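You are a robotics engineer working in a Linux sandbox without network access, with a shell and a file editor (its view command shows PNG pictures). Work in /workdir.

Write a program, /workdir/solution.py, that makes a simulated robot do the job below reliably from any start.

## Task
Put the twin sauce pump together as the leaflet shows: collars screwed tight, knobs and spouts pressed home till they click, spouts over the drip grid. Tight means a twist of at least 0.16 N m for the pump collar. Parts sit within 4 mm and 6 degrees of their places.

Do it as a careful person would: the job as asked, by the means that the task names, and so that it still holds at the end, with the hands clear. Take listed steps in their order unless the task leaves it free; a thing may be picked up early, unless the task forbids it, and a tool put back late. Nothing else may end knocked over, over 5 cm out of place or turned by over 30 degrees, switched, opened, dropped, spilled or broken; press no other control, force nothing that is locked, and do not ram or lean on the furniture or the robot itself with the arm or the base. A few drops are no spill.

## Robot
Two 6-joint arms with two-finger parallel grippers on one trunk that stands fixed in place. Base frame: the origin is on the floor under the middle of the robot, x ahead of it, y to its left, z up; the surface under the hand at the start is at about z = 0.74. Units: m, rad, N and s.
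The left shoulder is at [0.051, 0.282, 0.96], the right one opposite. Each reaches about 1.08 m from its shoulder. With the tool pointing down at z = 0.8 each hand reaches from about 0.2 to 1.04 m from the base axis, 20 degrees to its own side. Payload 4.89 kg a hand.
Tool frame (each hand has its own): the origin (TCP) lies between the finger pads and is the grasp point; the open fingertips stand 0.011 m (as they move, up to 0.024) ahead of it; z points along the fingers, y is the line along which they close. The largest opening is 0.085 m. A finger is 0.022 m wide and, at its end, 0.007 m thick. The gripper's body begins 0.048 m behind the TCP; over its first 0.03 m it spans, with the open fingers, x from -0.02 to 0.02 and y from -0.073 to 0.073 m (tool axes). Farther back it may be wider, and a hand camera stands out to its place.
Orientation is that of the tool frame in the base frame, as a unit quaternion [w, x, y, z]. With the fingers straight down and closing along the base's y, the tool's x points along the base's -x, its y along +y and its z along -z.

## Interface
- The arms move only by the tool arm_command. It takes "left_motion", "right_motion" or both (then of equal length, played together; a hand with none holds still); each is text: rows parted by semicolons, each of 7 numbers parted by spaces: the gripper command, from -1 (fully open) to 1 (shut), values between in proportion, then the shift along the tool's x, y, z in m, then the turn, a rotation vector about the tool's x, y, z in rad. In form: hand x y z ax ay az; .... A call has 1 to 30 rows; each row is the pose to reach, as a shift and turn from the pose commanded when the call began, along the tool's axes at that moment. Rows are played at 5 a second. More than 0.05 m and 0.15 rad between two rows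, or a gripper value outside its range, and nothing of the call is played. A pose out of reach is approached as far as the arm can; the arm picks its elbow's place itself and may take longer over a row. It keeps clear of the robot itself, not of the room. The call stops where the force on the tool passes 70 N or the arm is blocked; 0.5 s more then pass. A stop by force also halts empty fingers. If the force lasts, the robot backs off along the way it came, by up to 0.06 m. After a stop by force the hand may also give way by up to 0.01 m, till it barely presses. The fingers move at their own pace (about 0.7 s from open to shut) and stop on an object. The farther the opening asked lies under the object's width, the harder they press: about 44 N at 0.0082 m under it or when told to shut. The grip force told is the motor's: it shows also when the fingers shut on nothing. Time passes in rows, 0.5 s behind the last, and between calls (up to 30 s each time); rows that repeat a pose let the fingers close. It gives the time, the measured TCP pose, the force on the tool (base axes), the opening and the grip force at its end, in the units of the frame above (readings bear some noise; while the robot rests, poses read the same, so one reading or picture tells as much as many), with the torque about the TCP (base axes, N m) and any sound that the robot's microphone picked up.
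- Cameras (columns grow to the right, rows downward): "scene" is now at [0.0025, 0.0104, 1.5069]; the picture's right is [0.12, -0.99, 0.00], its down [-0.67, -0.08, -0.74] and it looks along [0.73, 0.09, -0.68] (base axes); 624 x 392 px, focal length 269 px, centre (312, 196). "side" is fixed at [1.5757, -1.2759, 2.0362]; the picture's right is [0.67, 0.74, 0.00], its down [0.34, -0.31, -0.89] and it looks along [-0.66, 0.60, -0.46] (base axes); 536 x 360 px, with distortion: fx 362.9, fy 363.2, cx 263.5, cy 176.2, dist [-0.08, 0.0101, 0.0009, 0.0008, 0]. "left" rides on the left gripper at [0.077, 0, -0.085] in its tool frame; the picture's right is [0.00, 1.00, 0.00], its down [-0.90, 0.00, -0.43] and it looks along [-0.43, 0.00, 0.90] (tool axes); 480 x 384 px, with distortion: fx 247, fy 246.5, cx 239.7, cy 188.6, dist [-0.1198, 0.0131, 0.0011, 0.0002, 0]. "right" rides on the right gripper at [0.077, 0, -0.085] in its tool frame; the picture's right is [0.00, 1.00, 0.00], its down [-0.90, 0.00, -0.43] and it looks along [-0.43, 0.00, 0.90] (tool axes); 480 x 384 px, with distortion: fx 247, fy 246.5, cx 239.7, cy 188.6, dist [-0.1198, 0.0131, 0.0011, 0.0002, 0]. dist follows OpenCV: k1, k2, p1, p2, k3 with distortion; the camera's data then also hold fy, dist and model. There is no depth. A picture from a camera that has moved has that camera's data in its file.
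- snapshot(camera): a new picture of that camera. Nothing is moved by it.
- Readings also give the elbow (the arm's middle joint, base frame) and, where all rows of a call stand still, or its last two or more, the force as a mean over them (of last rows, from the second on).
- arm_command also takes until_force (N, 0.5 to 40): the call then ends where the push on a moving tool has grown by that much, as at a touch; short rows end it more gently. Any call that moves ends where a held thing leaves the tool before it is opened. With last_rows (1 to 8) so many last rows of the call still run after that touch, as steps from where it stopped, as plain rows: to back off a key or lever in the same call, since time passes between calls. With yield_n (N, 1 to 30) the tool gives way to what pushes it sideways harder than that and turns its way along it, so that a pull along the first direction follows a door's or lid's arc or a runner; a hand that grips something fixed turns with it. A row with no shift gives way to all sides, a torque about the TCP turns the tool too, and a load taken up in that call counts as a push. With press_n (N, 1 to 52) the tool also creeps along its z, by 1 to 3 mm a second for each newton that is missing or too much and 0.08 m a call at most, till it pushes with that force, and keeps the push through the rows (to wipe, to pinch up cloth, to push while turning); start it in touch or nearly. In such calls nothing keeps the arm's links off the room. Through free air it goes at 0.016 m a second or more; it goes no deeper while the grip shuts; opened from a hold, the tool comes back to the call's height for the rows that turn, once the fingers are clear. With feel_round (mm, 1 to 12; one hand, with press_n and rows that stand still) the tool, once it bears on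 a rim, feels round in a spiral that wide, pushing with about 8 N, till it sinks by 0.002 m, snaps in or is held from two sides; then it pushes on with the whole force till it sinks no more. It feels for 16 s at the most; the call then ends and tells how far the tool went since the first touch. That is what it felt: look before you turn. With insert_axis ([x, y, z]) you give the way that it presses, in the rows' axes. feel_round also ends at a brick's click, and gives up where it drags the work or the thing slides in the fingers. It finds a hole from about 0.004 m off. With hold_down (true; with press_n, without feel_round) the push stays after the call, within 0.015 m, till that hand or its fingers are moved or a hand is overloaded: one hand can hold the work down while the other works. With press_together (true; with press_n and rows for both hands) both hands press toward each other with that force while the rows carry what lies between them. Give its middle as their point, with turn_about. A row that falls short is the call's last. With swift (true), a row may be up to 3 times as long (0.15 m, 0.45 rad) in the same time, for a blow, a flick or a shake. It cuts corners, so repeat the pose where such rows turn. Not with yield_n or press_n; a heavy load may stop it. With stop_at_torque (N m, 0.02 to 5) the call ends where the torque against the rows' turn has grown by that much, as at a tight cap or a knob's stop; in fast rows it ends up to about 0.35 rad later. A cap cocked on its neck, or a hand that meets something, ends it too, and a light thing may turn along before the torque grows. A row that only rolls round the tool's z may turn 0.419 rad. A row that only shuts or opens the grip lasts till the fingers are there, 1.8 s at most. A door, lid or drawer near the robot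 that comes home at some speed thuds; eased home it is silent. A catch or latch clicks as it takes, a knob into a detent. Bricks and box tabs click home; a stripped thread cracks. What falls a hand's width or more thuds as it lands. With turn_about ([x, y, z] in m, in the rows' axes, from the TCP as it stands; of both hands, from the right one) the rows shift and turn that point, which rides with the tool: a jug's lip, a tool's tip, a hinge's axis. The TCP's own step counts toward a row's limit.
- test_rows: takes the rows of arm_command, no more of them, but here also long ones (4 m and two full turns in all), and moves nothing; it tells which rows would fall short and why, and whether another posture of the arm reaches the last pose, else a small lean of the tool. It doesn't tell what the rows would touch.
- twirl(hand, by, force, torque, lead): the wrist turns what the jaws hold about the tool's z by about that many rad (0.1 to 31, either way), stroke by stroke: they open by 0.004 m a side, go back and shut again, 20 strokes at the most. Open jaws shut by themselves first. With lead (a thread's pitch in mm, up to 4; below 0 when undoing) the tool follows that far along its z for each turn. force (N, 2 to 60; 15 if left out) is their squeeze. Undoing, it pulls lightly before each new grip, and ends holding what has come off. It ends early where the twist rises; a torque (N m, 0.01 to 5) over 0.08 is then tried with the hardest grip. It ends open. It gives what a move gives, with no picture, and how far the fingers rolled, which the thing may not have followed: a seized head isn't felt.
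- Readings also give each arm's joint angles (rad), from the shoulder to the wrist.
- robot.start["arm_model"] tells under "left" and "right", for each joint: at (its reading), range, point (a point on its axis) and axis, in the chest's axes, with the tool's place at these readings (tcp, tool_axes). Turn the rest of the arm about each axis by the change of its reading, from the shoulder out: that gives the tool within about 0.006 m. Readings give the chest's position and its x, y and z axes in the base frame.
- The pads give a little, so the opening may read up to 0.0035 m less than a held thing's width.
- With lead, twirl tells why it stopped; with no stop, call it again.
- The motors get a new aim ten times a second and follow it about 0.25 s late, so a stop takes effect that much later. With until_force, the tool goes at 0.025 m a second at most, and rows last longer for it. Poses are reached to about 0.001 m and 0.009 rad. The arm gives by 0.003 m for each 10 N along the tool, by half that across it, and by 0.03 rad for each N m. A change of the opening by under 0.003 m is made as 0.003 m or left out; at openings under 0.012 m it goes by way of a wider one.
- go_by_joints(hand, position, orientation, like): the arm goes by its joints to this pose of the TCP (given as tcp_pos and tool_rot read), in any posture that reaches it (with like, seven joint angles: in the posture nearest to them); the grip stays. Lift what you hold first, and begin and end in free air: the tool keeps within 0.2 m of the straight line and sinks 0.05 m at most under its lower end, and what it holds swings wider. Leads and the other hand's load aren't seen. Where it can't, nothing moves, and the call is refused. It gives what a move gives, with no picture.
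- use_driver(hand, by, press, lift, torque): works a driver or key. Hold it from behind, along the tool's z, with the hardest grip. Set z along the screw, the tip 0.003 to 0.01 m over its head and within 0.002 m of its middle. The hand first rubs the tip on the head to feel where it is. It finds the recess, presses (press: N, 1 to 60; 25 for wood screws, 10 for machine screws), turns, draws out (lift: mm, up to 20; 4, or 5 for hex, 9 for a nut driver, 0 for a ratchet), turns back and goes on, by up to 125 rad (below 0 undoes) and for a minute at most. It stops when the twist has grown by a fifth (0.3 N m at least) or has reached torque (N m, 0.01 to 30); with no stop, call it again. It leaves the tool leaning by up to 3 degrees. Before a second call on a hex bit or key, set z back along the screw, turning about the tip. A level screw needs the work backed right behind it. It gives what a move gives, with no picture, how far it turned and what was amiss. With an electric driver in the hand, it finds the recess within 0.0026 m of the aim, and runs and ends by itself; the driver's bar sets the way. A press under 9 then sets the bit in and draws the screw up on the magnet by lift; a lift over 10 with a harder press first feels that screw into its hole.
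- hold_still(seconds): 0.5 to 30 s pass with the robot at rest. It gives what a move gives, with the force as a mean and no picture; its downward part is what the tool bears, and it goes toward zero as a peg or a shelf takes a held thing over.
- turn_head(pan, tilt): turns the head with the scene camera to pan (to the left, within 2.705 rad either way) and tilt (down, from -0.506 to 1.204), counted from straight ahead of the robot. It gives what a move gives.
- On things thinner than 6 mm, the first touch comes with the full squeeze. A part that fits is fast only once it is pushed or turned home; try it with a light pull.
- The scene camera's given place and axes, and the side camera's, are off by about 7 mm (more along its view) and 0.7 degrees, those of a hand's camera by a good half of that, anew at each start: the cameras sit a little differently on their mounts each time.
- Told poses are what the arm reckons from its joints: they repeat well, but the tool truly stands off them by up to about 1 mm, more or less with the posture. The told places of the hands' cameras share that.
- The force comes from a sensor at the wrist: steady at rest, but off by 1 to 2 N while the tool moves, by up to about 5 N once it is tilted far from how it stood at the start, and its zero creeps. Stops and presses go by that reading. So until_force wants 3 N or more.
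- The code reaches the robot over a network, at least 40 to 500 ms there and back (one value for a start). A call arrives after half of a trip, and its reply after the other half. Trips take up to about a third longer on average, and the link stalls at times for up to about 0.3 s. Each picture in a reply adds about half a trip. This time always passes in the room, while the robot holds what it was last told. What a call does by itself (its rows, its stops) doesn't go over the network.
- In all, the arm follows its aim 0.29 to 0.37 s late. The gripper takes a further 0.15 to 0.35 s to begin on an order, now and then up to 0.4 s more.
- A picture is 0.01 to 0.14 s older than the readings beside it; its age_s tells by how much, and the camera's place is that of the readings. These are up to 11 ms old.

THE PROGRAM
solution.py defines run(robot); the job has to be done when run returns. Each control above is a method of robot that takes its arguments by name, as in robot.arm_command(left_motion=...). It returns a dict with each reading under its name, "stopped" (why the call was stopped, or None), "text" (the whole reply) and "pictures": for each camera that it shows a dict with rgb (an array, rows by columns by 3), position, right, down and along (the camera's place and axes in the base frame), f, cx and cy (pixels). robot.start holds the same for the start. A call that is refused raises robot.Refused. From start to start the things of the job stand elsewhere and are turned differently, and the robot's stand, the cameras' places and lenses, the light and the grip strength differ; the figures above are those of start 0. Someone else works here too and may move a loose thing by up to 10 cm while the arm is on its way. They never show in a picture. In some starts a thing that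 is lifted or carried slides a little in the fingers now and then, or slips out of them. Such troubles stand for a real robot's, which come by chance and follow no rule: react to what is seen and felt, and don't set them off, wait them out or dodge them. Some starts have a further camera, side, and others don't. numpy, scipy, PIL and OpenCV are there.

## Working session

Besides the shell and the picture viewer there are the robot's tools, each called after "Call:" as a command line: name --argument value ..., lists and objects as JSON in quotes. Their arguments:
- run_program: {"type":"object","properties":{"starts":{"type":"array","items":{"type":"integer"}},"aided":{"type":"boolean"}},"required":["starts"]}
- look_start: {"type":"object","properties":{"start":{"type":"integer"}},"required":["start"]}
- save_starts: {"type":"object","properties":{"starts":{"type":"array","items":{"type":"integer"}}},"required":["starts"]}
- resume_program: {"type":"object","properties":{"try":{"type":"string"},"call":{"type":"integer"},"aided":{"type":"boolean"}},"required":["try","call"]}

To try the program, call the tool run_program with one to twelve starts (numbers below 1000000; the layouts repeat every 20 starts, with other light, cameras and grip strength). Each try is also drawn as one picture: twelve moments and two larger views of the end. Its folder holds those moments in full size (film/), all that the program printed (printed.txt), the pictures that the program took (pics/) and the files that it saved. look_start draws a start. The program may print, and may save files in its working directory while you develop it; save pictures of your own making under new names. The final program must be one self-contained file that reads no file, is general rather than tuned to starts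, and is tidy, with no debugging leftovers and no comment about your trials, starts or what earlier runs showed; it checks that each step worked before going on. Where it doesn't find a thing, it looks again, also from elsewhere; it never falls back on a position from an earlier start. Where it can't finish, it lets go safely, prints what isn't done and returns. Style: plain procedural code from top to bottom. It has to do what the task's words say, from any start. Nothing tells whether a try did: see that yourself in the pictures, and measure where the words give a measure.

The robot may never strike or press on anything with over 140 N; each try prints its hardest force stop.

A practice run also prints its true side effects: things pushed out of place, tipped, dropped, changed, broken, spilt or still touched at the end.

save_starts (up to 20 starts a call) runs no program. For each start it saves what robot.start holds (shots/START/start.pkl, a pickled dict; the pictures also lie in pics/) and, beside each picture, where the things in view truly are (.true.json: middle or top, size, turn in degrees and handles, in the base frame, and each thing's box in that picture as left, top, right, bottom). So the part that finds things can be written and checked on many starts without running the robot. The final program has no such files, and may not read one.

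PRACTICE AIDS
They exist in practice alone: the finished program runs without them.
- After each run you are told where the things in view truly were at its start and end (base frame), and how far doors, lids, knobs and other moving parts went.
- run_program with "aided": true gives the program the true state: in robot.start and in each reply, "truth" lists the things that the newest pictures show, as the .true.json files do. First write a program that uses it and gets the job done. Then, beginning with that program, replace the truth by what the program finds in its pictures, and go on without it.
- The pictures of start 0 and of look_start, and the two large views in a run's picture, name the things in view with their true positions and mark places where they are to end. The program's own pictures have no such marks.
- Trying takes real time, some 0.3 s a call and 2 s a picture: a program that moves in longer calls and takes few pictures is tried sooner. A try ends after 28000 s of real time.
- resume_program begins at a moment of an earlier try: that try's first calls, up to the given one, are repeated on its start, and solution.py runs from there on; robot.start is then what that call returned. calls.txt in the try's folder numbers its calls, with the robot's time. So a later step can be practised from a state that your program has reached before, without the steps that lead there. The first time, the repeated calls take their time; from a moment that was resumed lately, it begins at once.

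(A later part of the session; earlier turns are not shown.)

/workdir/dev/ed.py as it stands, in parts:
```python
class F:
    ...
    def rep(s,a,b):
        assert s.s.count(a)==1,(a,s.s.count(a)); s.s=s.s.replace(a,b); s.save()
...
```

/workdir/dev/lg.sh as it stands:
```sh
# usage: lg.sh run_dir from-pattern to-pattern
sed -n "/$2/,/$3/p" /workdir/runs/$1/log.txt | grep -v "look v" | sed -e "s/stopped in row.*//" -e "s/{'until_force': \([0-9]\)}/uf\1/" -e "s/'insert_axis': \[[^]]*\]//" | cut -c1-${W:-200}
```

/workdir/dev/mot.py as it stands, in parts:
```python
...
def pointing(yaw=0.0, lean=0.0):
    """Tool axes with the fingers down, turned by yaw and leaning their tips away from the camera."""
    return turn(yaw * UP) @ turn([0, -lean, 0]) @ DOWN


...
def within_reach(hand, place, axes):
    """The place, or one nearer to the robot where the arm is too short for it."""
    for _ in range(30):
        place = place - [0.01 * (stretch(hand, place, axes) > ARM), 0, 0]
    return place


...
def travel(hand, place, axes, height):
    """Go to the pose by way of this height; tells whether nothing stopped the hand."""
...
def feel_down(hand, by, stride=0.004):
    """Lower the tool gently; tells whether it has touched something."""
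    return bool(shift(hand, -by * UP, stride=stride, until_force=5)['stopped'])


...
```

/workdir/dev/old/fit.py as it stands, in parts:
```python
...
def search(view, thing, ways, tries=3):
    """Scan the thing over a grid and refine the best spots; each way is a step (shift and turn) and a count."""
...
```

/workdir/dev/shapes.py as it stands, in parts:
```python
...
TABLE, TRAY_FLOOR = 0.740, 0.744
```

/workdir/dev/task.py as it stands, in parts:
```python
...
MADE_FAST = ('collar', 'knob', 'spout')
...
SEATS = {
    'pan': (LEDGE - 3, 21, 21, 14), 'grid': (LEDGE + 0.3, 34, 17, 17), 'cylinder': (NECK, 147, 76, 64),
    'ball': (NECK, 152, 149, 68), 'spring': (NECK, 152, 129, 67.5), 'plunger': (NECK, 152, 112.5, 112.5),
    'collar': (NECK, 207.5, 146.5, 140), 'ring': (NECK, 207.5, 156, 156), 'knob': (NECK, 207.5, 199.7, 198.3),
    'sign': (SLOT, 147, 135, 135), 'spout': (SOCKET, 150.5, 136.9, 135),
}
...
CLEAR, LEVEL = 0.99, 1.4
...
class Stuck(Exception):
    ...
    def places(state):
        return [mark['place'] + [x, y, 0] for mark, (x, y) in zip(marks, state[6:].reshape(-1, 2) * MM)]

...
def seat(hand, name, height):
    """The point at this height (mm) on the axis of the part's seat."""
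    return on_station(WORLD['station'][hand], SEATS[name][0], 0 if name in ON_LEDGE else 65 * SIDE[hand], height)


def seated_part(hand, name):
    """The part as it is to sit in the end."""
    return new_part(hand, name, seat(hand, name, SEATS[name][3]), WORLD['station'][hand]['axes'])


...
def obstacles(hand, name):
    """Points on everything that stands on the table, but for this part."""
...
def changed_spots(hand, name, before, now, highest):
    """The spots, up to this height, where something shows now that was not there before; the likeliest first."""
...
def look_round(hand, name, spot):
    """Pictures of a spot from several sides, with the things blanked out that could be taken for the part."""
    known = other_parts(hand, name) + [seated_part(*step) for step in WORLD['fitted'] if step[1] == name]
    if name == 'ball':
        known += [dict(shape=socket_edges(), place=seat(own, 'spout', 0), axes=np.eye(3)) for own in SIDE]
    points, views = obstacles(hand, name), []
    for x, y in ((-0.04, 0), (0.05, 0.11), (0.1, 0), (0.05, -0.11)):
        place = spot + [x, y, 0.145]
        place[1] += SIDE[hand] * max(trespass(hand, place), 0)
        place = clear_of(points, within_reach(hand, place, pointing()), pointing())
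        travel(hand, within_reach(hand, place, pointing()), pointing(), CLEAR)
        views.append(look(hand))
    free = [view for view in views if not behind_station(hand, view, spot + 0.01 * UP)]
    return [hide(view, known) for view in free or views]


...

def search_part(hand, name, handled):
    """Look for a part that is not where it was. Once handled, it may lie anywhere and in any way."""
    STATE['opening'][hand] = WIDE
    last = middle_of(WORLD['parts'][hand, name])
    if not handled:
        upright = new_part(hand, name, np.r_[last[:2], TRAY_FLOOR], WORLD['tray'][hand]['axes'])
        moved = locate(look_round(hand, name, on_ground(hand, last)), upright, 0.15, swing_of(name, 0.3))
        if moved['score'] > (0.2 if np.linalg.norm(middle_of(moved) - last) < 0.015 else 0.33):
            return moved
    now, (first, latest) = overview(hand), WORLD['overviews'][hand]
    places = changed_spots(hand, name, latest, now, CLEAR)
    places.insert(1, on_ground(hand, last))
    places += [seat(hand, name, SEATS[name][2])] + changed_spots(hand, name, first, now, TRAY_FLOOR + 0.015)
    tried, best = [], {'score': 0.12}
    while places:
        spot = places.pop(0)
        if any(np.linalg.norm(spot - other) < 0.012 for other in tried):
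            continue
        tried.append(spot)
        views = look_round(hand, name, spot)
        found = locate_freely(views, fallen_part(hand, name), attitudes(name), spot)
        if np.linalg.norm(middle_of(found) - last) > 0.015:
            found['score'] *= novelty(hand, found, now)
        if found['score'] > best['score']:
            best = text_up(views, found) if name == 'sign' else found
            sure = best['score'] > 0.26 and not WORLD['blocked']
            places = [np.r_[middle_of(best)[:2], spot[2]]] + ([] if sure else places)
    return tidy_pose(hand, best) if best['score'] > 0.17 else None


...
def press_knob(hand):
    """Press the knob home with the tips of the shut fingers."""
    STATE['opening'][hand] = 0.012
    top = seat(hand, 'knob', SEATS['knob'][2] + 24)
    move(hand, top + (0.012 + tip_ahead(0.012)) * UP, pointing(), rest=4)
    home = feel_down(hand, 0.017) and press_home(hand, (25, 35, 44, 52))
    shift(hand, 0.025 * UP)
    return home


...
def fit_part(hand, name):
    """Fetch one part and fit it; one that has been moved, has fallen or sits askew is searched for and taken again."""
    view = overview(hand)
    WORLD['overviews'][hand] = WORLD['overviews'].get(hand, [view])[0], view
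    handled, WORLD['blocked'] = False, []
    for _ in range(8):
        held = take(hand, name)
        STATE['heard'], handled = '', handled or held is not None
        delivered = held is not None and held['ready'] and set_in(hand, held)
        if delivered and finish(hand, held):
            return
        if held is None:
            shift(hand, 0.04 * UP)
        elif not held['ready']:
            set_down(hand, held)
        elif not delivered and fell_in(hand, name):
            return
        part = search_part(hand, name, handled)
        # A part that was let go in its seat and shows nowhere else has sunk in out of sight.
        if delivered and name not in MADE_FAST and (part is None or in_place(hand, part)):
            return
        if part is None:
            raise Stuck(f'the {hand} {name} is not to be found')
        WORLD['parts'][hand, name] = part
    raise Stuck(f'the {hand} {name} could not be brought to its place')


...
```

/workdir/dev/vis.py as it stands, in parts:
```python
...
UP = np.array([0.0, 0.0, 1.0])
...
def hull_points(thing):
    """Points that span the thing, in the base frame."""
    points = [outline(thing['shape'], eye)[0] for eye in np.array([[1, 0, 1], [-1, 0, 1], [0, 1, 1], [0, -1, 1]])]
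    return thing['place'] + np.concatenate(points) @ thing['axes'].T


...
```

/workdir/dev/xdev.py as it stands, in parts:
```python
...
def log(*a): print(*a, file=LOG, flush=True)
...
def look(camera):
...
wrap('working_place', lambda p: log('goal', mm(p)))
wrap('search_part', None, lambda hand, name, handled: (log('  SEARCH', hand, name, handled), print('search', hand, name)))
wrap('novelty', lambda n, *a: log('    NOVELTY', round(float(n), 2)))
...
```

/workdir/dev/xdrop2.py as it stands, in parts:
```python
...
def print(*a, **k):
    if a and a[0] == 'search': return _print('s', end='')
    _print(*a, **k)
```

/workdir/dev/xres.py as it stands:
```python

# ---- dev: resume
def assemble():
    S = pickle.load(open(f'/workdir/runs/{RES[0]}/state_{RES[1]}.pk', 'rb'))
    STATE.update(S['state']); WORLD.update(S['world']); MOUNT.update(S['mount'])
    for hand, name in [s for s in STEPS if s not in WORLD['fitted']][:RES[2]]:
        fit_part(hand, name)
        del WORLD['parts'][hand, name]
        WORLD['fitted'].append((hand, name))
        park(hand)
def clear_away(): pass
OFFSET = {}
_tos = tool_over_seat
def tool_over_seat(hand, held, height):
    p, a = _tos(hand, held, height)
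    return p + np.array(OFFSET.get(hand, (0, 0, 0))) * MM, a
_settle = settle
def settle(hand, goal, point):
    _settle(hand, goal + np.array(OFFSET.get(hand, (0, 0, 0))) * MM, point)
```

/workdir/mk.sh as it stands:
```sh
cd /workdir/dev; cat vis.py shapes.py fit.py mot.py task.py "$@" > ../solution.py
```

```bash
cd /workdir; for s in 120 124 126 127 128 129; do echo "== $s"; awk '/^STEP/{step=$2" "$3} /feel_round/{print step, $0} ' runs/038_start$s/log.txt | sed -e "s/stopped in row [0-9]* ([a-z]* hand): //" -e "s/; the commanded.*\['/ ['/" -e "s/'insert_axis': \[[^]]*\]//" -e 's/  */ /g' | cut -c1-260; done; sed -n '/STEP left plunger/,/STEP right plunger/p' runs/038_start126/log.txt | grep -v "look v" | cut -c1-170
```

```text
== 120
left sign 573 left {'press_n': 8, 'feel_round': 4} [833.6 117. 919.5] F [0.6, 0.1, 2.4] o 0.0501 g 46.1 it sank and bears again, or is held from two sides ['the left tool went since the first touch: [-0.0016, 0.0001, 0.0]']
== 124
left spout 731 left {'press_n': 8, 'feel_round': 4} [727. 114. 956.1] F [2.0, 3.0, 7.0] o 0.012 g 43.7 ['the left tool went since the first touch: [0.0017, -0.0009, -0.0011]']
right spout 760 right {'press_n': 8, 'feel_round': 4} [726.4 -14.3 956.3] F [4.9, -0.3, 7.6] o 0.012 g 44.0 ['the right tool went since the first touch: [-0.0004, -0.0001, -0.0012]']
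== 126
right grid 118 right {'press_n': 8, , 'feel_round': 4} [667.8 50.3 799.1] F [-1.1, 0.7, 7.6] o 0.0119 g 40.1 ['the right tool went since the first touch: [-0.0018, 0.0018, -0.0011]']
left plunger 360 left {'press_n': 8, 'feel_round': 4} [795.3 110.3 966.1] F [-1.0, 0.3, 7.3] o 0.0116 g 40.0 ['the left tool went since the first touch: [0.0004, 0.0, -0.002]']
left collar 432 left {'press_n': 8, 'feel_round': 4} [793.9 110.1 909.5] F [0.2, 0.3, 0.9] o 0.056 g 39.5 it sank and bears again, or is held from two sides ['the left tool went since the first touch: [0.0001, 0.0, 0.0]']
right knob 583 right {'press_n': 8, 'feel_round': 4} [791.4 -19.6 969.9] F [-1.9, 0.7, 8.9] o 0.038 g 40.2 ['the right tool went since the first touch: [0.0001, 0.0, 0.0001]']
== 127
left sign 572 left {'press_n': 8, 'feel_round': 4} [833. 120.4 919.3] F [0.5, 0.6, 0.8] o 0.0501 g 41.0 it sank and bears again, or is held from two sides ['the left tool went since the first touch: [-0.0009, 0.0005, 0.0]']
== 128
left spout 649 left {'press_n': 8, 'feel_round': 4} [728.6 113.1 957.4] F [4.3, 5.2, 7.3] o 0.012 g 44.0 ['the left tool went since the first touch: [0.0022, -0.0019, -0.0007]']
== 129
right grid 127 right {'press_n': 8, , 'feel_round': 4} [665.5 49.4 799.5] F [-6.7, -1.9, 6.8] o 0.0124 g 40.5 ['the right tool went since the first touch: [-0.0005, -0.0018, -0.0005]']
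right sign 616 right {'press_n': 8, 'feel_round': 4} [836.3 -10.3 918.2] F [-0.1, -5.9, 9.8] o 0.0499 g 41.1 ['the right tool went since the first touch: [0.0019, 0.0003, -0.0003]']
left spout 650 left {'press_n': 8, 'feel_round': 4} [723. 115.7 956.9] F [5.6, 1.0, 7.5] o 0.012 g 41.4 ['the left tool went since the first touch: [-0.0004, -0.0002, -0.0014]']
STEP left plunger call 336 t 706.4
  overview
    locate plunger 0.008 [910.2 355.5 744. ] [ 0.  0. -0.] s 0.50 m 0.50 n 130 
     345 left {'until_force': 5} [910.  355.  840.4] F [0.3, -0.2, -0.2] o 0.0304 g 0.0  
  take [-0.7  0.3 96.4] o 0.0119 [-0. -0. -0.]
    locate station 0.004 [743.3  46.2 739.8] [ 0.   0.  -1.1] s 0.58 m 0.58 n 484 
  hold_as [ 0.   0.  -8.5] [0. 0. 0.] s 0.50 
     353 left {'until_force': 5} [ 794.9  110.2 1007.2] F [0.0, -0.3, 0.0] o 0.0119 g 39.8  
     359 left {'until_force': 5} [795.  110.3 968.3] F [0.2, -0.1, 1.2] o 0.0119 g 39.8 stopped in row 13 (left hand): the force on the tool changed by as much as was ask
      foot [ 50.2  64.8 123.5]
     360 left {'press_n': 8, 'feel_round': 4} [795.3 110.3 966.1] F [-1.0, 0.3, 7.3] o 0.0116 g 40.0  ['the left tool went since the first touch: [0.0004, 0.0, -0.002]']
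      foot [ 50.5  64.9 121.3]
     361 left {'until_force': 5} [795.3 110.  966.2] F [0.4, -0.2, 1.2] o 0.0116 g 39.9 stopped in row 3 (left hand): the force on the tool changed by as much as was aske
      foot [ 50.5  64.6 121.4]
    locate station 0.004 [743.   46.4 739.4] [ 0.   0.  -1.3] s 0.57 m 0.57 n 488 
  hold_as [  0.    0.  -10.4] [0. 0. 0.] s 0.50 
     365 left {'until_force': 5} [ 794.2  110.2 1017.4] F [0.3, 0.2, -0.1] o 0.0116 g 39.8  
     371 left {'until_force': 5} [793.6 110.4 966.3] F [0.1, -0.5, 0.4] o 0.0116 g 39.7 stopped in row 14 (left hand): the force on the tool changed by as much as was ask
      foot [ 49.3  64.8 111.6]
    locate plunger 0.003 [791.3 109.4 852.1] [ 0.2 -0.1 -1.3] s 0.55 m 0.55 n 62 
  SEATED left plunger True
STEP right plunger call 377 t 796.5
```

```bash
cd /workdir/dev; python3 - <<'E'
from ed import F
t=F('task.py')
t.rep("home = feel_down(hand, 0.017) and","home = feel_down(hand, 0.024) and")
t.rep("""    points, views = obstacles(hand, name), []
""","""    perched = dict(seated_part(hand, name), place=seat(hand, name, SEATS[name][1]))
    points, views = np.r_[obstacles(hand, name), hull_points(perched)], []
""")
t.rep("""        travel(hand, within_reach(hand, place, pointing()), pointing(), CLEAR)
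        views.append(look(hand))
""","""        travel(hand, within_reach(hand, place + 0.04 * UP, pointing()), pointing(), CLEAR)
        feel_down(hand, 0.04, 0.005)
        views.append(look(hand))
""")
t.rep("def search_part(hand, name, handled):","def search_part(hand, name, handled, delivered):")
t.rep("""    places += [seat(hand, name, SEATS[name][2])] + changed_spots(hand, name, first, now, TRAY_FLOOR + 0.015)
""","""    places.insert(0 if delivered and name in MADE_FAST else len(places), seat(hand, name, SEATS[name][2]))
    places += changed_spots(hand, name, first, now, TRAY_FLOOR + 0.015)
""")
t.rep("part = search_part(hand, name, handled)","part = search_part(hand, name, handled, delivered)")
x=F('xdev.py')
x.rep("lambda hand, name, handled: (log('  SEARCH'","lambda hand, name, handled, delivered: (log('  SEARCH'")
E
cat ed.py; grep -n "0.024) and\|perched\|delivered" task.py; grep -n search_part x*.py | cut -c1-160
```

```text
class F:
    def __init__(s,n): s.n=n; s.s=open('/workdir/dev/'+n).read()
    def rep(s,a,b):
        assert s.s.count(a)==1,(a,s.s.count(a)); s.s=s.s.replace(a,b); s.save()
    def func(s,name,new):
        import re
        m=re.search(r'^def '+name+r'\(.*?(?=^\S|\Z)',s.s[0:],re.S|re.M)
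        i=s.s.index('def '+name+'(') if s.s.startswith('def '+name) else s.s.index('\ndef '+name+'(')+1
        m=re.search(r'\n(?=\S)',s.s[i:]); j=i+m.start()+1 if m else len(s.s)
        s.s=s.s[:i]+(new.strip('\n')+'\n\n\n' if new else '')+s.s[j:]; s.s=s.s.rstrip('\n')+'\n'; s.save()
    def save(s): open('/workdir/dev/'+s.n,'w').write(s.s)
422:    perched = dict(seated_part(hand, name), place=seat(hand, name, SEATS[name][1]))
423:    points, views = np.r_[obstacles(hand, name), hull_points(perched)], []
465:def search_part(hand, name, handled, delivered):
477:    places.insert(0 if delivered and name in MADE_FAST else len(places), seat(hand, name, SEATS[name][2]))
772:    home = feel_down(hand, 0.024) and press_home(hand, (25, 35, 44, 52))
898:        delivered = held is not None and held['ready'] and set_in(hand, held)
899:        if delivered and finish(hand, held):
905:        elif not delivered and fell_in(hand, name):
907:        part = search_part(hand, name, handled, delivered)
909:        if delivered and name not in MADE_FAST and (part is None or in_place(hand, part)):
xdev.py:70:wrap('search_part', None, lambda hand, name, handled, delivered: (log('  SEARCH', hand, name, handled), print('search', hand, name)))
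xdrop2.py:18:wrap('search_part', None, lambda *a: None)
```

```bash
cd /workdir; cat > dev/xcfg.py <<'E'
RES = ('038_start124', 'right_knob', 4)
ONCE = set()
_pk, _ps = press_knob, press_spout
def press_knob(hand):
    if 'k' in ONCE: return _pk(hand)
    ONCE.add('k'); return False
def press_spout(hand, held):
    if 's' in ONCE: return _ps(hand, held)
    ONCE.add('s'); return False
E
sh mk.sh xdev.py xres.py xcfg.py
```

```text
(no output)
```

Call:
resume_program --try "038_start124" --call 513

```text
start 124: the program ran to its end; ended at 1601 s after 215 calls; force stops 0; side effects: none; picture: runs/039_start124/film.png
truly, at the start (base frame, m): sauce pump station middle [0.957, 0.048, 0.815], turned -92.0 degrees; pump cylinder middle [0.912, 0.439, 0.788], turned -90.0 degrees; valve ball middle [0.752, 0.354, 0.753], turned -90.0 degrees; pump spring middle [0.832, 0.439, 0.766], turned -90.0 degrees; pump plunger middle [0.912, 0.354, 0.791], turned -90.0 degrees; portion ring middle [0.752, 0.439, 0.751], turned -90.0 degrees; ketchup sign middle [0.753, 0.269, 0.765], turned -90.0 degrees; pump cylinder middle [0.91, -0.17, 0.788], turned -90.0 degrees; valve ball middle [0.75, -0.255, 0.753], turned -90.0 degrees; pump spring middle [0.83, -0.17, 0.766], turned -90.0 degrees; pump plunger middle [0.91, -0.255, 0.791], turned -90.0 degrees; portion ring middle [0.75, -0.17, 0.751], turned -90.0 degrees; mustard sign middle [0.75, -0.34, 0.765], turned -90.0 degrees; drip pan middle [0.687, 0.354, 0.754], turned -90.0 degrees; drip grid middle [0.685, -0.255, 0.76], turned -90.0 degrees; pump collar middle [0.832, 0.354, 0.752], turned -90.0 degrees
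truly, at the end (base frame, m): sauce pump station middle [0.739, 0.05, 0.815], turned -90.0 degrees; pump cylinder middle [0.788, 0.116, 0.848], turned -91.0 degrees; pump spring middle [0.788, 0.117, 0.83], turned -79.0 degrees; pump plunger middle [0.789, 0.115, 0.9], turned -90.0 degrees; ketchup sign middle [0.835, 0.115, 0.896], turned -89.0 degrees; pump cylinder middle [0.789, -0.015, 0.848], turned -89.0 degrees; pump plunger middle [0.79, -0.015, 0.9], turned -90.0 degrees; portion ring middle [0.789, -0.015, 0.903], turned -90.0 degrees; mustard sign middle [0.835, -0.014, 0.896], turned -90.0 degrees; drip pan middle [0.672, 0.049, 0.764], turned -90.0 degrees; drip grid middle [0.671, 0.051, 0.774], turned -90.0 degrees; pump collar middle [0.789, 0.115, 0.888], turned -82.0 degrees; red pump knob middle [0.789, 0.115, 0.95], turned -89.0 degrees; pump spout middle [0.701, 0.115, 0.916], turned -90.0 degrees; pump collar middle [0.789, -0.015, 0.888], turned -81.0 degrees; yellow pump knob middle [0.79, -0.015, 0.95], turned -90.0 degrees
search right knob
search left spout
Not fitted: right spout
```

```bash
cd /workdir; W=190 sh dev/lg.sh 039_start124 "STEP right knob" "STEP left sign"; W=190 sh dev/lg.sh 039_start124 "SEARCH left spout" "END"
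```

```text
STEP right knob call 0 t 1145.7
  overview
    locate knob 0.008 [ 807.2 -340.5  743.9] [0.  0.  0.2] s 0.41 m 0.41 n 129 
     8 right uf5 [ 807.4 -340.7  818.4] F [0.3, 0.1, 0.4] o 0.0564 g 0.1  
    locate knob 0.008 [ 807.2 -340.2  744. ] [0.  0.  0.2] s 0.45 m 0.45 n 129 
     11 right uf5 [ 806.7 -339.8  773.6] F [0.0, 0.1, 0.2] o 0.0564 g 0.1  
  take [-0.5  0.  29.9] o 0.038 [0.  0.  0.2]
    locate station 0.004 [739.5  50.  740.5] [0.  0.  0.1] s 0.53 m 0.53 n 476 
     19 right uf5 [788.8 -15.9 988.6] F [0.6, 0.3, 0.5] o 0.038 g 43.7  
     24 right uf5 [789.2 -15.  968.9] F [0.4, -0.5, 1.4] o 0.038 g 43.5 
      foot [ 50.2 -64.9 198.5]
  SEARCH right knob True
  overview
    CHANGED [[824.3, 10.6, 874.5], [923.1, 65.6, 740.0], [914.4, 33.5, 740.0]]
    CHANGED [[923.1, 65.6, 740.0], [914.4, 33.5, 740.0]]
     31 right uf5 [ 749.9  -14.8 1085.3] F [0.1, -0.1, -0.4] o 0.0852 g 0.1  
     34 right uf5 [ 669.2   95.3 1085.3] F [0.2, -0.1, -0.1] o 0.0852 g 0.0  
     37 right uf5 [ 749.7  -15.  1085. ] F [-0.6, -0.4, 0.8] o 0.0852 g 0.1  
     40 right uf5 [ 809.5 -125.3 1085. ] F [0.3, -0.6, 0.5] o 0.0852 g 0.0  
    FREE knob spot [789.5 -14.9 940.2] 4 mid [789.  -15.3 952.2] tilt 2 s 0.39 n 459 
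    NOVELTY 1.0
    plan [789.  -15.3 947.2] yaw -0.0 lean 0.0 slant 0.0 merit 5.8
    locate knob 0.008 [788.9 -15.5 940.3] [0. 0. 0.] s 0.44 m 0.44 n 129 
    plan [788.9 -15.5 947.3] yaw -0.0 lean 0.0 slant 0.0 merit 5.9
    plan [788.9 -15.5 947.3] yaw -0.0 lean 0.0 slant 0.0 merit 5.9
     46 right uf5 [789.5 -15.  970.3] F [0.2, -0.3, 0.6] o 0.056 g 0.0  
  take [ 0.7 -0.  30.2] o 0.038 [0. 0. 0.]
    locate station 0.004 [739.2  50.3 740.5] [0.  0.  0.1] s 0.50 m 0.50 n 476 
     53 right uf5 [790.3 -13.9 988.6] F [0.4, -0.3, 0.3] o 0.038 g 44.0  
     59 right uf5 [790.1 -14.4 970.6] F [0.1, -1.1, 1.8] o 0.038 g 44.1 
      foot [ 50.1 -64.8 199.9]
     63 right uf5 [788.8 -15.4 987.2] F [-0.1, -0.3, 1.8] o 0.0124 g 0.1 
     64 right {'press_n': 25} [788.8 -15.3 985.7] F [-1.6, -1.6, 25.2] o 0.0124 g 0.2  ['heard: snap']
     65 right {'press_n': 2} [788.8 -15.2 985.9] F [0.2, -0.9, 2.5] o 0.0124 g 0.5  
STEP left sign call 67 t 1274.6
  SEARCH left spout True
  overview
    CHANGED [[728.0, 94.7, 874.5], [846.1, 212.9, 740.0], [692.7, 40.7, 753.0]]
    CHANGED [[929.4, -127.3, 744.0], [929.2, 77.6, 740.0], [851.7, 214.1, 740.0]]
     165 left uf5 [ 689.6  115.8 1021.6] F [0.6, -0.2, 0.8] o 0.0852 g 0.1  
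     168 left uf5 [ 782.1  224.1 1022.9] F [0.0, 0.0, 1.2] o 0.0852 g 0.0  
     171 left uf5 [ 829.7  114.5 1021.9] F [-0.2, 0.4, 1.0] o 0.0852 g 0.0  
     174 left uf5 [ 779.7    5.5 1021.8] F [0.1, -0.4, 0.9] o 0.0852 g 0.0  
    FREE spout spot [731.  114.9 877.3] 4 mid [698.7 114.3 912.5] tilt 7 s 0.37 n 464 
    NOVELTY 0.97
     177 left uf5 [ 660.8  115.4 1023. ] F [0.3, -0.4, 1.2] o 0.0852 g 0.1  
     180 left uf5 [ 750.8  223.4 1022.8] F [-0.1, -0.1, 1.1] o 0.0852 g 0.2  
     183 left uf5 [ 798.9  113.8 1021.4] F [-0.1, 0.0, 1.0] o 0.0852 g 0.0  
     186 left uf5 [ 748.2    5.5 1022.4] F [0.6, -0.5, 0.9] o 0.0852 g 0.1  
    FREE spout spot [699.6 114.5 877.3] 4 mid [698.  116.  913.7] tilt 4 s 0.45 n 480 
    NOVELTY 0.99
    plan [721.9 116.2 930.6] yaw 0.0 lean 0.0 slant 0.0 merit 7.6
    locate spout 0.008 [732.3 115.2 873.6] [ 0.   0.  -2.2] s 0.33 m 0.33 n 91 
    plan [721.9 116.2 930.6] yaw 0.0 lean 0.0 slant 0.0 merit 7.6
    plan [721.9 116.2 930.6] yaw 0.0 lean 0.0 slant 0.0 merit 7.6
     192 left uf5 [722.3 115.9 954.8] F [0.2, -0.3, 0.8] o 0.0304 g 0.0  
  take [-6.   0.2 81.3] o 0.012 [ 0.  -0.   0.3]
    locate station 0.004 [739.3  50.  740.6] [0.  0.  0.2] s 0.63 m 0.63 n 346 
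    locate station 0.004 [738.9  50.6 740.8] [0.  0.  0.2] s 0.45 m 0.45 n 512 
  hold_as [4.2 0.  3.9] [ 0.  -5.5  0. ] s 0.51 
     203 left uf5 [729.1 115.1 978.7] F [0.0, -0.2, 0.4] o 0.012 g 43.6  
     209 left uf5 [729.1 115.3 955.2] F [0.2, -0.1, 1.8] o 0.012 g 43.9 
      foot [ -7.7  65.2 136.6]
     210 left {'press_n': 14, } [729.4 115.2 955. ] F [-1.8, 0.8, 13.3] o 0.012 g 43.1  
     211 left {'press_n': 20, } [728.7 115.2 953.8] F [-3.1, 3.2, 17.3] o 0.012 g 43.9  ['heard: snap']
     212 left {'press_n': 2, } [728.7 115.2 953.8] F [-1.0, 2.2, 1.2] o 0.012 g 43.9  
END 215 1600.4
```

```bash
cd /workdir; cat > dev/g43.py <<'E'
import re,glob,sys,collections,numpy as np
D=collections.defaultdict(list)
for f in sorted(sum([glob.glob(f'/workdir/runs/{p}_start*/log.txt') for p in sys.argv[1:]],[])):
    s=f.split('/')[3][-3:]; step=('survey',''); L=open(f).read().split('\n'); lastfoot=None; pend=[]
    for i,l in enumerate(L):
        if l.startswith('STEP'):
            if lastfoot: D['foot '+step[1]].append((lastfoot[2],s))
            step=tuple(l.split()[1:3]); lastfoot=None
        m=re.match(r'\s+locate (\w+) ([\d.]+) .* s ([\d.-]+) m',l)
        if m:
            sc=float(m.group(3))
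            if m.group(1)=='tray' and step[0]!='survey':
                key=f'bore {step[1]} {m.group(2)}'
                if step[1]=='ball' and m.group(2)=='0.005': pend=pend+[(step[0],sc)]
                if step[1]=='spring':
                    key='bore spring ratio'; sc=round(sc/dict(pend)[step[0]],2)
            else: key=f'{m.group(1)} {m.group(2)}'+(' survey' if step[0]=='survey' else '')
            if sc>0.1 or 'bore' in key or m.group(2)!='0.008': D[key].append((sc,s))
        m=re.match(r'\s+foot \[(.*)\]',l)
        if m: lastfoot=[float(x) for x in m.group(1).split()]
        if 'snap' in l and 'press_n' in l: D['click '+step[1]].append((float(re.search(r"press_n': (\d+)",l).group(1)),s))
for k in sorted(D):
    v=sorted(D[k]); print(f'{k:24s} n={len(v):3d} med {np.median([x for x,_ in v]):.2f} low',' '.join(f'{x}@{s}' for x,s in v[:4]),' high',' '.join(f'{x}@{s}' for x,s in v[-2:]))
E
python3 dev/g43.py 032 038
```

```text
ball 0.008               n= 96 med 0.47 low 0.32@108 0.34@114 0.35@117 0.36@111  high 0.57@127 0.58@112
ball 0.15 survey         n= 48 med 0.39 low 0.28@124 0.29@117 0.29@122 0.29@126  high 0.45@122 0.45@129
bore ball 0.005          n= 48 med 0.67 low 0.49@124 0.52@126 0.54@113 0.54@113  high 0.75@129 0.76@112
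bore ball 0.008          n= 48 med 0.65 low 0.45@124 0.48@108 0.49@113 0.49@117  high 0.73@107 0.74@112
bore cylinder 0.005      n= 48 med 0.66 low 0.57@117 0.61@113 0.61@122 0.62@116  high 0.72@112 0.73@129
bore spring ratio        n= 48 med 0.56 low 0.41@118 0.42@117 0.43@107 0.43@116  high 0.75@114 0.79@106
click knob               n= 44 med 25.00 low 25.0@106 25.0@107 25.0@107 25.0@108  high 35.0@128 35.0@128
click spout              n= 44 med 20.00 low 14.0@106 14.0@108 14.0@110 14.0@115  high 27.0@128 27.0@129
collar 0.008             n= 95 med 0.53 low 0.45@114 0.46@119 0.47@111 0.47@114  high 0.58@123 0.6@108
collar 0.15              n=  1 med 0.35 low 0.35@114  high 0.35@114
collar 0.15 survey       n= 48 med 0.52 low 0.43@116 0.45@108 0.46@115 0.46@120  high 0.58@125 0.6@123
cylinder 0.008           n= 50 med 0.70 low 0.59@113 0.61@117 0.62@108 0.63@122  high 0.75@118 0.75@121
cylinder 0.15            n=  2 med 0.36 low 0.11@121 0.61@112  high 0.11@121 0.61@112
cylinder 0.15 survey     n= 48 med 0.65 low 0.56@117 0.57@108 0.58@113 0.59@122  high 0.69@123 0.7@126
foot ball                n= 48 med 149.00 low 148.1@112 148.5@107 148.5@110 148.6@118  high 149.6@127 149.6@128
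foot collar              n= 47 med 145.70 low 144.6@106 144.8@113 145.0@107 145.0@129  high 149.3@109 151.1@114
foot cylinder            n= 48 med 76.05 low 75.2@124 75.3@106 75.3@119 75.4@123  high 76.9@122 76.9@129
foot grid                n= 24 med 18.20 low 17.7@126 17.9@108 17.9@112 17.9@117  high 19.2@118 19.6@110
foot knob                n= 44 med 199.15 low 198.1@106 198.1@113 198.4@117 198.4@125  high 200.1@122 200.2@113
foot pan                 n= 24 med 20.60 low 19.5@124 20.2@125 20.3@106 20.3@109  high 21.9@120 22.1@116
foot plunger             n= 48 med 112.70 low 111.5@113 111.6@126 112.2@111 112.2@114  high 113.5@128 113.8@109
foot ring                n= 44 med 155.80 low 154.0@124 154.6@113 155.0@111 155.2@106  high 157.0@113 157.2@126
foot sign                n= 44 med 134.30 low 133.2@113 133.5@106 133.5@129 133.6@112  high 135.3@119 139.2@125
foot spout               n= 44 med 137.00 low 134.2@117 135.1@119 135.2@124 135.3@129  high 137.8@120 138.3@119
foot spring              n= 48 med 128.95 low 124.3@117 126.1@107 126.3@111 127.0@109  high 129.7@129 130.6@110
grid 0.003               n= 24 med 0.64 low 0.5@116 0.52@117 0.54@113 0.55@125  high 0.69@118 0.69@127
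grid 0.008               n= 54 med 0.57 low 0.11@128 0.27@122 0.34@119 0.5@117  high 0.66@119 0.66@123
grid 0.15                n=  3 med 0.64 low 0.58@122 0.64@128 0.66@119  high 0.64@128 0.66@119
grid 0.15 survey         n= 24 med 0.66 low 0.58@117 0.58@124 0.62@113 0.62@122  high 0.71@109 0.71@119
knob 0.008               n= 90 med 0.46 low 0.37@108 0.39@113 0.39@113 0.4@108  high 0.55@107 0.55@127
knob 0.15 survey         n= 48 med 0.53 low 0.46@108 0.47@111 0.47@116 0.47@120  high 0.6@106 0.6@107
pan 0.003                n= 24 med 0.47 low 0.39@113 0.41@109 0.42@114 0.42@119  high 0.54@111 0.54@124
pan 0.008                n= 50 med 0.53 low 0.38@110 0.47@116 0.48@113 0.48@121  high 0.6@124 0.6@129
pan 0.15                 n=  1 med 0.41 low 0.41@110  high 0.41@110
pan 0.15 survey          n= 24 med 0.40 low 0.32@120 0.33@108 0.35@116 0.36@109  high 0.44@124 0.45@125
plunger 0.003            n= 48 med 0.58 low 0.48@108 0.49@116 0.51@124 0.52@117  high 0.65@125 0.67@127
plunger 0.008            n= 48 med 0.49 low 0.39@117 0.42@108 0.42@122 0.42@124  high 0.55@106 0.56@119
plunger 0.15 survey      n= 48 med 0.50 low 0.42@108 0.42@115 0.44@113 0.44@116  high 0.53@126 0.53@127
ring 0.003               n= 44 med 0.45 low 0.4@117 0.4@125 0.41@116 0.41@121  high 0.49@123 0.5@124
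ring 0.008               n= 90 med 0.55 low 0.48@112 0.48@113 0.48@117 0.48@122  high 0.62@106 0.62@124
ring 0.15                n=  2 med 0.58 low 0.58@115 0.58@129  high 0.58@115 0.58@129
ring 0.15 survey         n= 48 med 0.56 low 0.49@108 0.5@120 0.51@124 0.52@122  high 0.6@107 0.6@123
sign 0.003               n= 44 med 0.62 low 0.51@108 0.52@120 0.54@111 0.54@115  high 0.71@107 0.71@123
sign 0.008               n= 88 med 0.63 low 0.53@126 0.54@107 0.54@125 0.55@111  high 0.73@128 0.74@111
sign 0.15 survey         n= 48 med 0.60 low 0.46@108 0.48@120 0.51@114 0.52@115  high 0.68@123 0.7@107
spout 0.008              n= 46 med 0.36 low 0.25@108 0.27@108 0.31@120 0.32@117  high 0.46@126 0.51@107
spout 0.15               n=  1 med 0.26 low 0.26@120  high 0.26@120
spout 0.15 survey        n= 48 med 0.34 low 0.24@108 0.25@116 0.26@115 0.27@111  high 0.41@109 0.42@123
spring 0.008             n=100 med 0.25 low 0.2@119 0.2@120 0.21@106 0.21@111  high 0.41@117 0.42@116
spring 0.15              n=  4 med 0.27 low 0.23@126 0.26@123 0.27@117 0.31@116  high 0.27@117 0.31@116
spring 0.15 survey       n= 48 med 0.29 low 0.22@107 0.23@114 0.24@108 0.24@119  high 0.36@106 0.36@108
station 0.004            n=463 med 0.55 low 0.31@113 0.32@118 0.32@122 0.33@117  high 0.67@124 0.68@125
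station 0.008            n= 24 med 0.46 low 0.4@117 0.4@122 0.41@112 0.42@113  high 0.53@109 0.53@114
station 0.008 survey     n= 98 med 0.58 low 0.45@117 0.47@108 0.48@108 0.48@122  high 0.64@124 0.64@128
station 0.15             n= 24 med 0.47 low 0.39@117 0.41@124 0.42@122 0.44@112  high 0.51@107 0.51@123
station 0.15 survey      n= 98 med 0.51 low 0.38@117 0.39@117 0.42@108 0.42@108  high 0.57@124 0.57@129
tray 0.03 survey         n= 48 med 0.38 low 0.33@112 0.33@126 0.34@117 0.34@117  high 0.41@125 0.42@107
```

```bash
cd /workdir; for s in 123 126; do W=170 sh dev/lg.sh 038_start$s "STEP right spring" "  take \[" ; done; grep -h -B1 "take None" runs/0{28,31,32,38}_start*/log.txt | grep locate | awk '{print $2, $(NF-4)}' | sort | tr '\n' ';'
```

```text
STEP right spring call 266 t 503.0
  overview
    locate spring 0.008 [ 831.4 -168.8  744. ] [0.  0.  0.2] s 0.24 m 0.35 n 71 
     274 right uf5 [ 831.9 -168.2  837.9] F [0.0, -0.2, -0.2] o 0.0464 g 0.1  
    locate spring 0.008 [ 829.  -160.7  744. ] [0.  0.  0.2] s 0.00 m 0.03 n 72 
  take None
  SEARCH right spring False
    locate spring 0.15 [ 750.5 -220.2  744. ] [0.  0.  0.2] s 0.26 m 0.36 n 183 
  overview
    CHANGED [[754.0, -222.2, 744.0], [706.0, -14.3, 753.0], [916.9, 10.9, 740.0]]
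    CHANGED [[973.5, -180.6, 740.0], [753.9, -222.3, 744.0], [918.1, -95.7, 740.0]]
    FREE spring spot [ 754.  -222.2  744. ] 4 mid [ 750.5 -217.4  764.7] tilt 3 s 0.42 n 434 
    NOVELTY 1.0
    plan [ 750.5 -217.4  768.2] yaw -0.0 lean 0.0 slant 0.0 merit 7.6
    locate spring 0.008 [ 750.6 -217.3  742.2] [0. 0. 0.] s 0.29 m 0.36 n 72 
    plan [ 750.6 -217.3  768.2] yaw -0.0 lean 0.0 slant 0.0 merit 7.6
     317 right uf5 [ 750.8 -217.7  836.3] F [0.1, 0.4, -0.8] o 0.0464 g 0.0  
    locate spring 0.008 [ 752.2 -218.1  742.2] [0. 0. 0.] s 0.30 m 0.37 n 72 
    plan [ 752.2 -218.1  768.2] yaw -0.0 lean 0.0 slant 0.0 merit 7.6
     320 right uf5 [ 752.7 -218.   792. ] F [0.0, 0.2, -0.2] o 0.0464 g 0.0  
  take [ 0.8 -0.1 49.8] o 0.0276 [0. 0. 0.]
STEP right spring call 262 t 562.8
  overview
    locate spring 0.008 [ 835.4 -179.6  744. ] [ 0.   0.  -0.9] s 0.23 m 0.35 n 71 
     270 right uf5 [ 835.1 -179.2  837.1] F [-0.4, -0.1, 0.2] o 0.0464 g 0.1  
    locate spring 0.008 [ 827.2 -175.   744. ] [ 0.   0.  -0.9] s 0.00 m 0.02 n 72 
  take None
  SEARCH right spring False
    locate spring 0.15 [ 910.  -212.9  744.1] [ 0.   0.  -0.9] s 0.23 m 0.33 n 283 
  overview
    CHANGED [[917.0, -216.1, 744.0], [920.5, 10.4, 740.0], [838.5, -25.7, 874.5]]
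    CHANGED [[976.2, -194.5, 740.0], [915.9, -217.4, 744.0], [922.3, -113.5, 740.0]]
    FREE spring spot [ 917.  -216.1  744. ] 4 mid [ 909.6 -213.2  765. ] tilt 3 s 0.41 n 444 
    NOVELTY 1.0
    plan [ 909.6 -213.2  768.5] yaw -0.68 lean 0.0 slant 0.0 merit 6.9
    locate spring 0.008 [ 910.6 -214.3  742.5] [0. 0. 0.] s 0.32 m 0.40 n 71 
    plan [ 910.6 -214.3  768.5] yaw -0.68 lean 0.0 slant 0.0 merit 7.6
     313 right uf5 [ 910.9 -214.3  836.5] F [-0.3, 0.5, 0.5] o 0.0464 g 0.1  
    locate spring 0.008 [ 911.2 -214.7  742.5] [0. 0. 0.] s 0.30 m 0.40 n 72 
    plan [ 911.2 -214.7  768.5] yaw -0.68 lean 0.0 slant 0.0 merit 7.6
     316 right uf5 [ 911.7 -214.3  792.4] F [-0.1, 1.0, 0.7] o 0.0464 g 0.1  
  take [ 0.1 -0.1 49.9] o 0.0267 [ -0.    0.  -38.7]
collar 0.00;collar tilt;cylinder 0.01;cylinder 0.02;cylinder 0.04;cylinder tilt;grid 0.11;grid 0.27;grid 0.34;grid tilt;knob tilt;pan 0.38;ring 0.00;ring 0.00;sign tilt;spout 0.31;spring 0.00;spring 0.00;spring 0.00;spring 0.00;
```

```bash
cd /workdir; cat dev/shapes.py; cat dev/lib.py
```

```text
# ---------------------------------------------------------------- The shapes of the things, in mm

def circle(z, radius, part='top', at=(0, 0)):
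    """A level circle: the top or foot of a wall, its far half, or a hole in an upper or under side."""
    return [('circle', (*at, z), radius, part)]


def pipe(radius, *corners):
    """A tube that runs from corner to corner."""
    return [('tube', a, b, radius) for a, b in zip(corners, corners[1:])]


def wall(low, high, radius, at=(0, 0)):
    """An upright round wall."""
    return pipe(radius, (*at, low), (*at, high))


def lines(*corners, facing=None):
    """Straight edges; with facing, they show only from that side."""
    return [('line', a, b, facing) for a, b in zip(corners, corners[1:])]


def rectangle(x0, x1, y0, y1, z):
    """The four edges of a level rectangle."""
    return lines((x0, y0, z), (x1, y0, z), (x1, y1, z), (x0, y1, z), (x0, y0, z))


def sides(x, y, z, way=0):
    """The sides of a level rectangle with round corners: all, those that face the eye (way 1) or the others (-1)."""
    edges = []
    for sign in (1, -1):
        edges += lines((sign * x, 5 - y, z), (sign * x, y - 5, z), facing=way and (way * sign, 0, 0))
        edges += lines((5 - x, sign * y, z), (x - 5, sign * y, z), facing=way and (0, way * sign, 0))
    return edges


def sauce_edges(y):
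    """The station's edges for the sauce on one side: its label, its spout socket and its sign slot."""
    label = [(-25.4, y + v, z) for v, z in ((-37.7, 88.4), (37.7, 88.4), (37.7, 111.1), (-37.7, 111.1), (-37.7, 88.4))]
    socket = socket_edges((SOCKET, y))
    return lines(*label, facing=(-1, 0, 0)) + socket + rectangle(SLOT - 2.3, SLOT + 2.3, y - 25.8, y + 25.8, 146)


def socket_edges(at=(0, 0)):
    """The edges of a spout's socket."""
    return wall(137, 148, 10.3, at) + circle(134.5, 10.3, 'foot', at) + circle(150.3, 10.3, 'top', at)


def finger_edges(side):
    """The edges of an open finger that show in the hand's own camera, in the tool's frame."""
    pad, inner, outer = 42.6 * side, 44 * side, 49.2 * side
    return (lines((-10.8, pad, -13.5), (-10.8, pad, 7.5)) + lines((-8, pad, 10.5), (8, pad, 10.5))
            + lines((11, inner, -23), (11, inner, 4.5)) + lines((11, outer, -23), (11, outer, 0))
            + lines((11, inner, -26.7), (11, 48.6 * side, -26.7)))


# The parts, from the middle of the foot; x points away from the station's front.
SPOUT_BEND = (-49, 0, 76), (-56, 0, 72.5), (-60, 0, 65), (-60, 0, 55)
SPOUT_MOUTH = circle(55, 5.7, 'foot', (-60, 0))
SHAPES = {
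    'pan': sides(27, 98.9, 19) + sides(25.7, 96.7, 4.8, -1) + sides(26.6, 98.6, 1.5, 1),
    'grid': rectangle(-23.5, 23.5, -95, 95, 12) + rectangle(-11, 11, -5.8, 5.8, 32),
    'cylinder': circle(88, 22.2) + circle(88, 17, 'upper') + circle(0, 18.5, 'foot') + wall(0, 50, 18.5),
    'ball': [('ball', (0, 0, 12), 7.3)],
    'spring': circle(44, 14, 'far') + circle(1, 14, 'foot') + wall(2, 43, 14),
    'plunger': (circle(16, 14.7, 'far') + circle(0, 14.7, 'foot') + wall(0, 16, 14.7)
                + wall(28, 93, 5.9) + circle(95, 4.9)),
    'collar': circle(16, 27.9) + circle(0, 27.9, 'foot') + wall(0, 16, 27.9),
    'ring': circle(14, 11.8) + circle(0, 11.8, 'foot') + wall(0, 14, 11.8),
    'knob': circle(24, 15.1, 'upper') + circle(19.4, 18.9) + circle(11.4, 18.9, 'foot') + wall(11.4, 19.4, 18.9),
    'sign': (lines((-2, 24.7, 12), (-2, 24.7, 42), (-2, -24.7, 42), (-2, -24.7, 12))
             + lines((2, 24.7, 42), (2, -24.7, 42))),
    'spout': pipe(5.7, (0, 0, 38), (0, 0, 65), (-4, 0, 72.5), (-11, 0, 76), *SPOUT_BEND) + SPOUT_MOUTH,
}
# The colour of each part and where on it that colour shows.
SAUCE = {'left': 'red', 'right': 'yellow'}
PAINTS = {
    'pan': ('black', rectangle(-18, 18, -88, 88, 18)),
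    'grid': ('metal', rectangle(-22, 22, -92, 92, 12)),
    'cylinder': ('white', circle(88, 19.8) + circle(12, 17, 'foot') + circle(45, 17, 'foot')),
    'ball': ('metal', [('ball', (0, 0, 12), 4.5)]),
    'spring': ('metal', circle(44, 13) + circle(2, 13, 'foot')),
    'plunger': ('white', circle(16, 11.5, 'foot')),
    'collar': ('black', circle(16, 13) + circle(16, 24)),
    'ring': ('green', circle(14, 9.5)),
    'knob': ('sauce', circle(24, 6) + circle(20, 16)),
    'sign': ('sauce', lines((0, -22, 40), (0, 22, 40)) + lines((0, -22, 34), (0, 22, 34))),
    'spout': ('metal', lines((-10, 0, 77), (-52, 0, 77))),
}
# Further edges and colours that show on a part which has fallen. An edge that is given several times counts more.
FALLEN_EDGES = {
    'cylinder': wall(50, 82, 18.5),
    'grid': rectangle(-11, 11, -5.8, 5.8, 32) * 3,
    'spring': circle(44, 14, 'upper'),
    'collar': circle(16, 7, 'upper') + circle(0, 21, 'under') + circle(14, 7, 'under'),
    'ring': circle(14, 6.3, 'upper') + circle(0, 6.3, 'under'),
    'knob': circle(0, 12.3, 'foot') + circle(0, 6.3, 'under') + wall(0, 8, 12.3),
    'sign': lines((-2, 24.7, 12), (-2, 24.7, 0), (-2, -24.7, 0), (-2, -24.7, 12)),
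    'spout': wall(3, 38, 5.8) + circle(0, 5.6, 'foot'),
}
LETTERING = lines((-2, -16, 28), (-2, 16, 28), facing=(-1, 0, 0)) + lines((2, -16, 28), (2, 16, 28), facing=(1, 0, 0))
FALLEN_PAINTS = {
    'spring': [('busy', circle(12, 8) + circle(22, 8) + circle(32, 8))],
    'plunger': [('metal', lines((0, 0, 25), (0, 0, 90)))],
    'sign': [('busy', LETTERING * 2)],
    'spout': [('metal', lines((0, 0, 5), (0, 0, 60)))],
}
# A held spout as seen from the side; its two ends count most, as they tell how high it hangs.
SPOUT_RISER = wall(1, 45, 5.8) + circle(0, 5.6, 'foot') * 3
SPOUT_ARCH = pipe(5.7, (-16, 0, 76), *SPOUT_BEND) + SPOUT_MOUTH * 3

# The station, from the middle of its foot: how far back its seats lie, its edges and its labels.
NECK, SOCKET, SLOT, LEDGE = 50, -8, 96, -68
BODY = (lines((105, 130, 134.5), (-25, 130, 134.5), (-25, -130, 134.5), (105, -130, 134.5))
        + lines((-30, 129.5, 13), (-105, 129.5, 13), (-105, -129.5, 13), (-30, -129.5, 13))
        + sauce_edges(65) + sauce_edges(-65))
FRAME = lines((-97, 101.6, 19.5), (-39, 101.6, 19.5), (-39, -101.6, 19.5), (-97, -101.6, 19.5))
BORES = {hand: circle(147, 19.2, 'top', (NECK, 65 * side)) for hand, side in SIDE.items()}
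LABELS = [(SAUCE[hand], lines((-25.4, 65 * side - 33, z), (-25.4, 65 * side + 33, z)))
          for hand, side in SIDE.items() for z in (91, 108.5)]

# A tray, the holders on it, and the heights (m) of the table and of the tray's floor.
TRAY = rectangle(-160, 160, -135, 135, 4)
HOLDERS = {'ball': circle(5, 10), 'sign': rectangle(-6, 6, -29, 29, 10), 'spout': circle(33, 10)}
TABLE, TRAY_FLOOR = 0.740, 0.744
exec(open('pf.py').read())
def cases(run='021'):
    out=[]
    for d in sorted(glob.glob(f'/workdir/runs/{run}_*')):
        cur=None
        for l in open(d+'/log.txt'):
            f=lambda s:np.array(s.replace(',',' ').split(),float)
            a=re.findall(r'\[([^\]]*)\]',l)
            if l.startswith('STEP'): cur=dict(d=d,hand=l.split()[1],name=l.split()[2],views=[],drop=False,c=None)
            elif l.startswith('  DROPPED'): cur['drop']=True; cur['at']=f(a[0])*MM; out.append(cur)
            elif 'look v' in l and cur and cur['drop']: cur['views'].append(int(l.split()[1][1:]))
            elif l.startswith('  LIES'): cur['c']=f(a[0]); cur['tilt']=int(re.search(r'\] \S+ (\d+) \[',l).group(1)); cur['yaw']=float(re.search(r'\] (\S+) \d+ \[',l).group(1))
    return out
def crop(v,c,half=0.055,size=260):
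    px=project(v,np.array([c]))[0]; h=half*v['focal'][0]/np.linalg.norm(c-v['place']); s=size/2/h
    M=np.array([[-s,0,size/2+s*px[0]],[0,-s,size/2+s*px[1]]])
    return cv2.warpAffine(v['rgb'],M,(size,size),flags=cv2.INTER_CUBIC)
def tagged(d,tag):
    out=[];on=None
    for l in open(d+'/log.txt'):
        if l.startswith('STEP'): cur=tuple(l.split()[1:3])
        if l.startswith(tag): on=l
        elif on and 'look v' in l: out.append((int(l.split()[1][1:]),cur,on)); on=None
    return out
```

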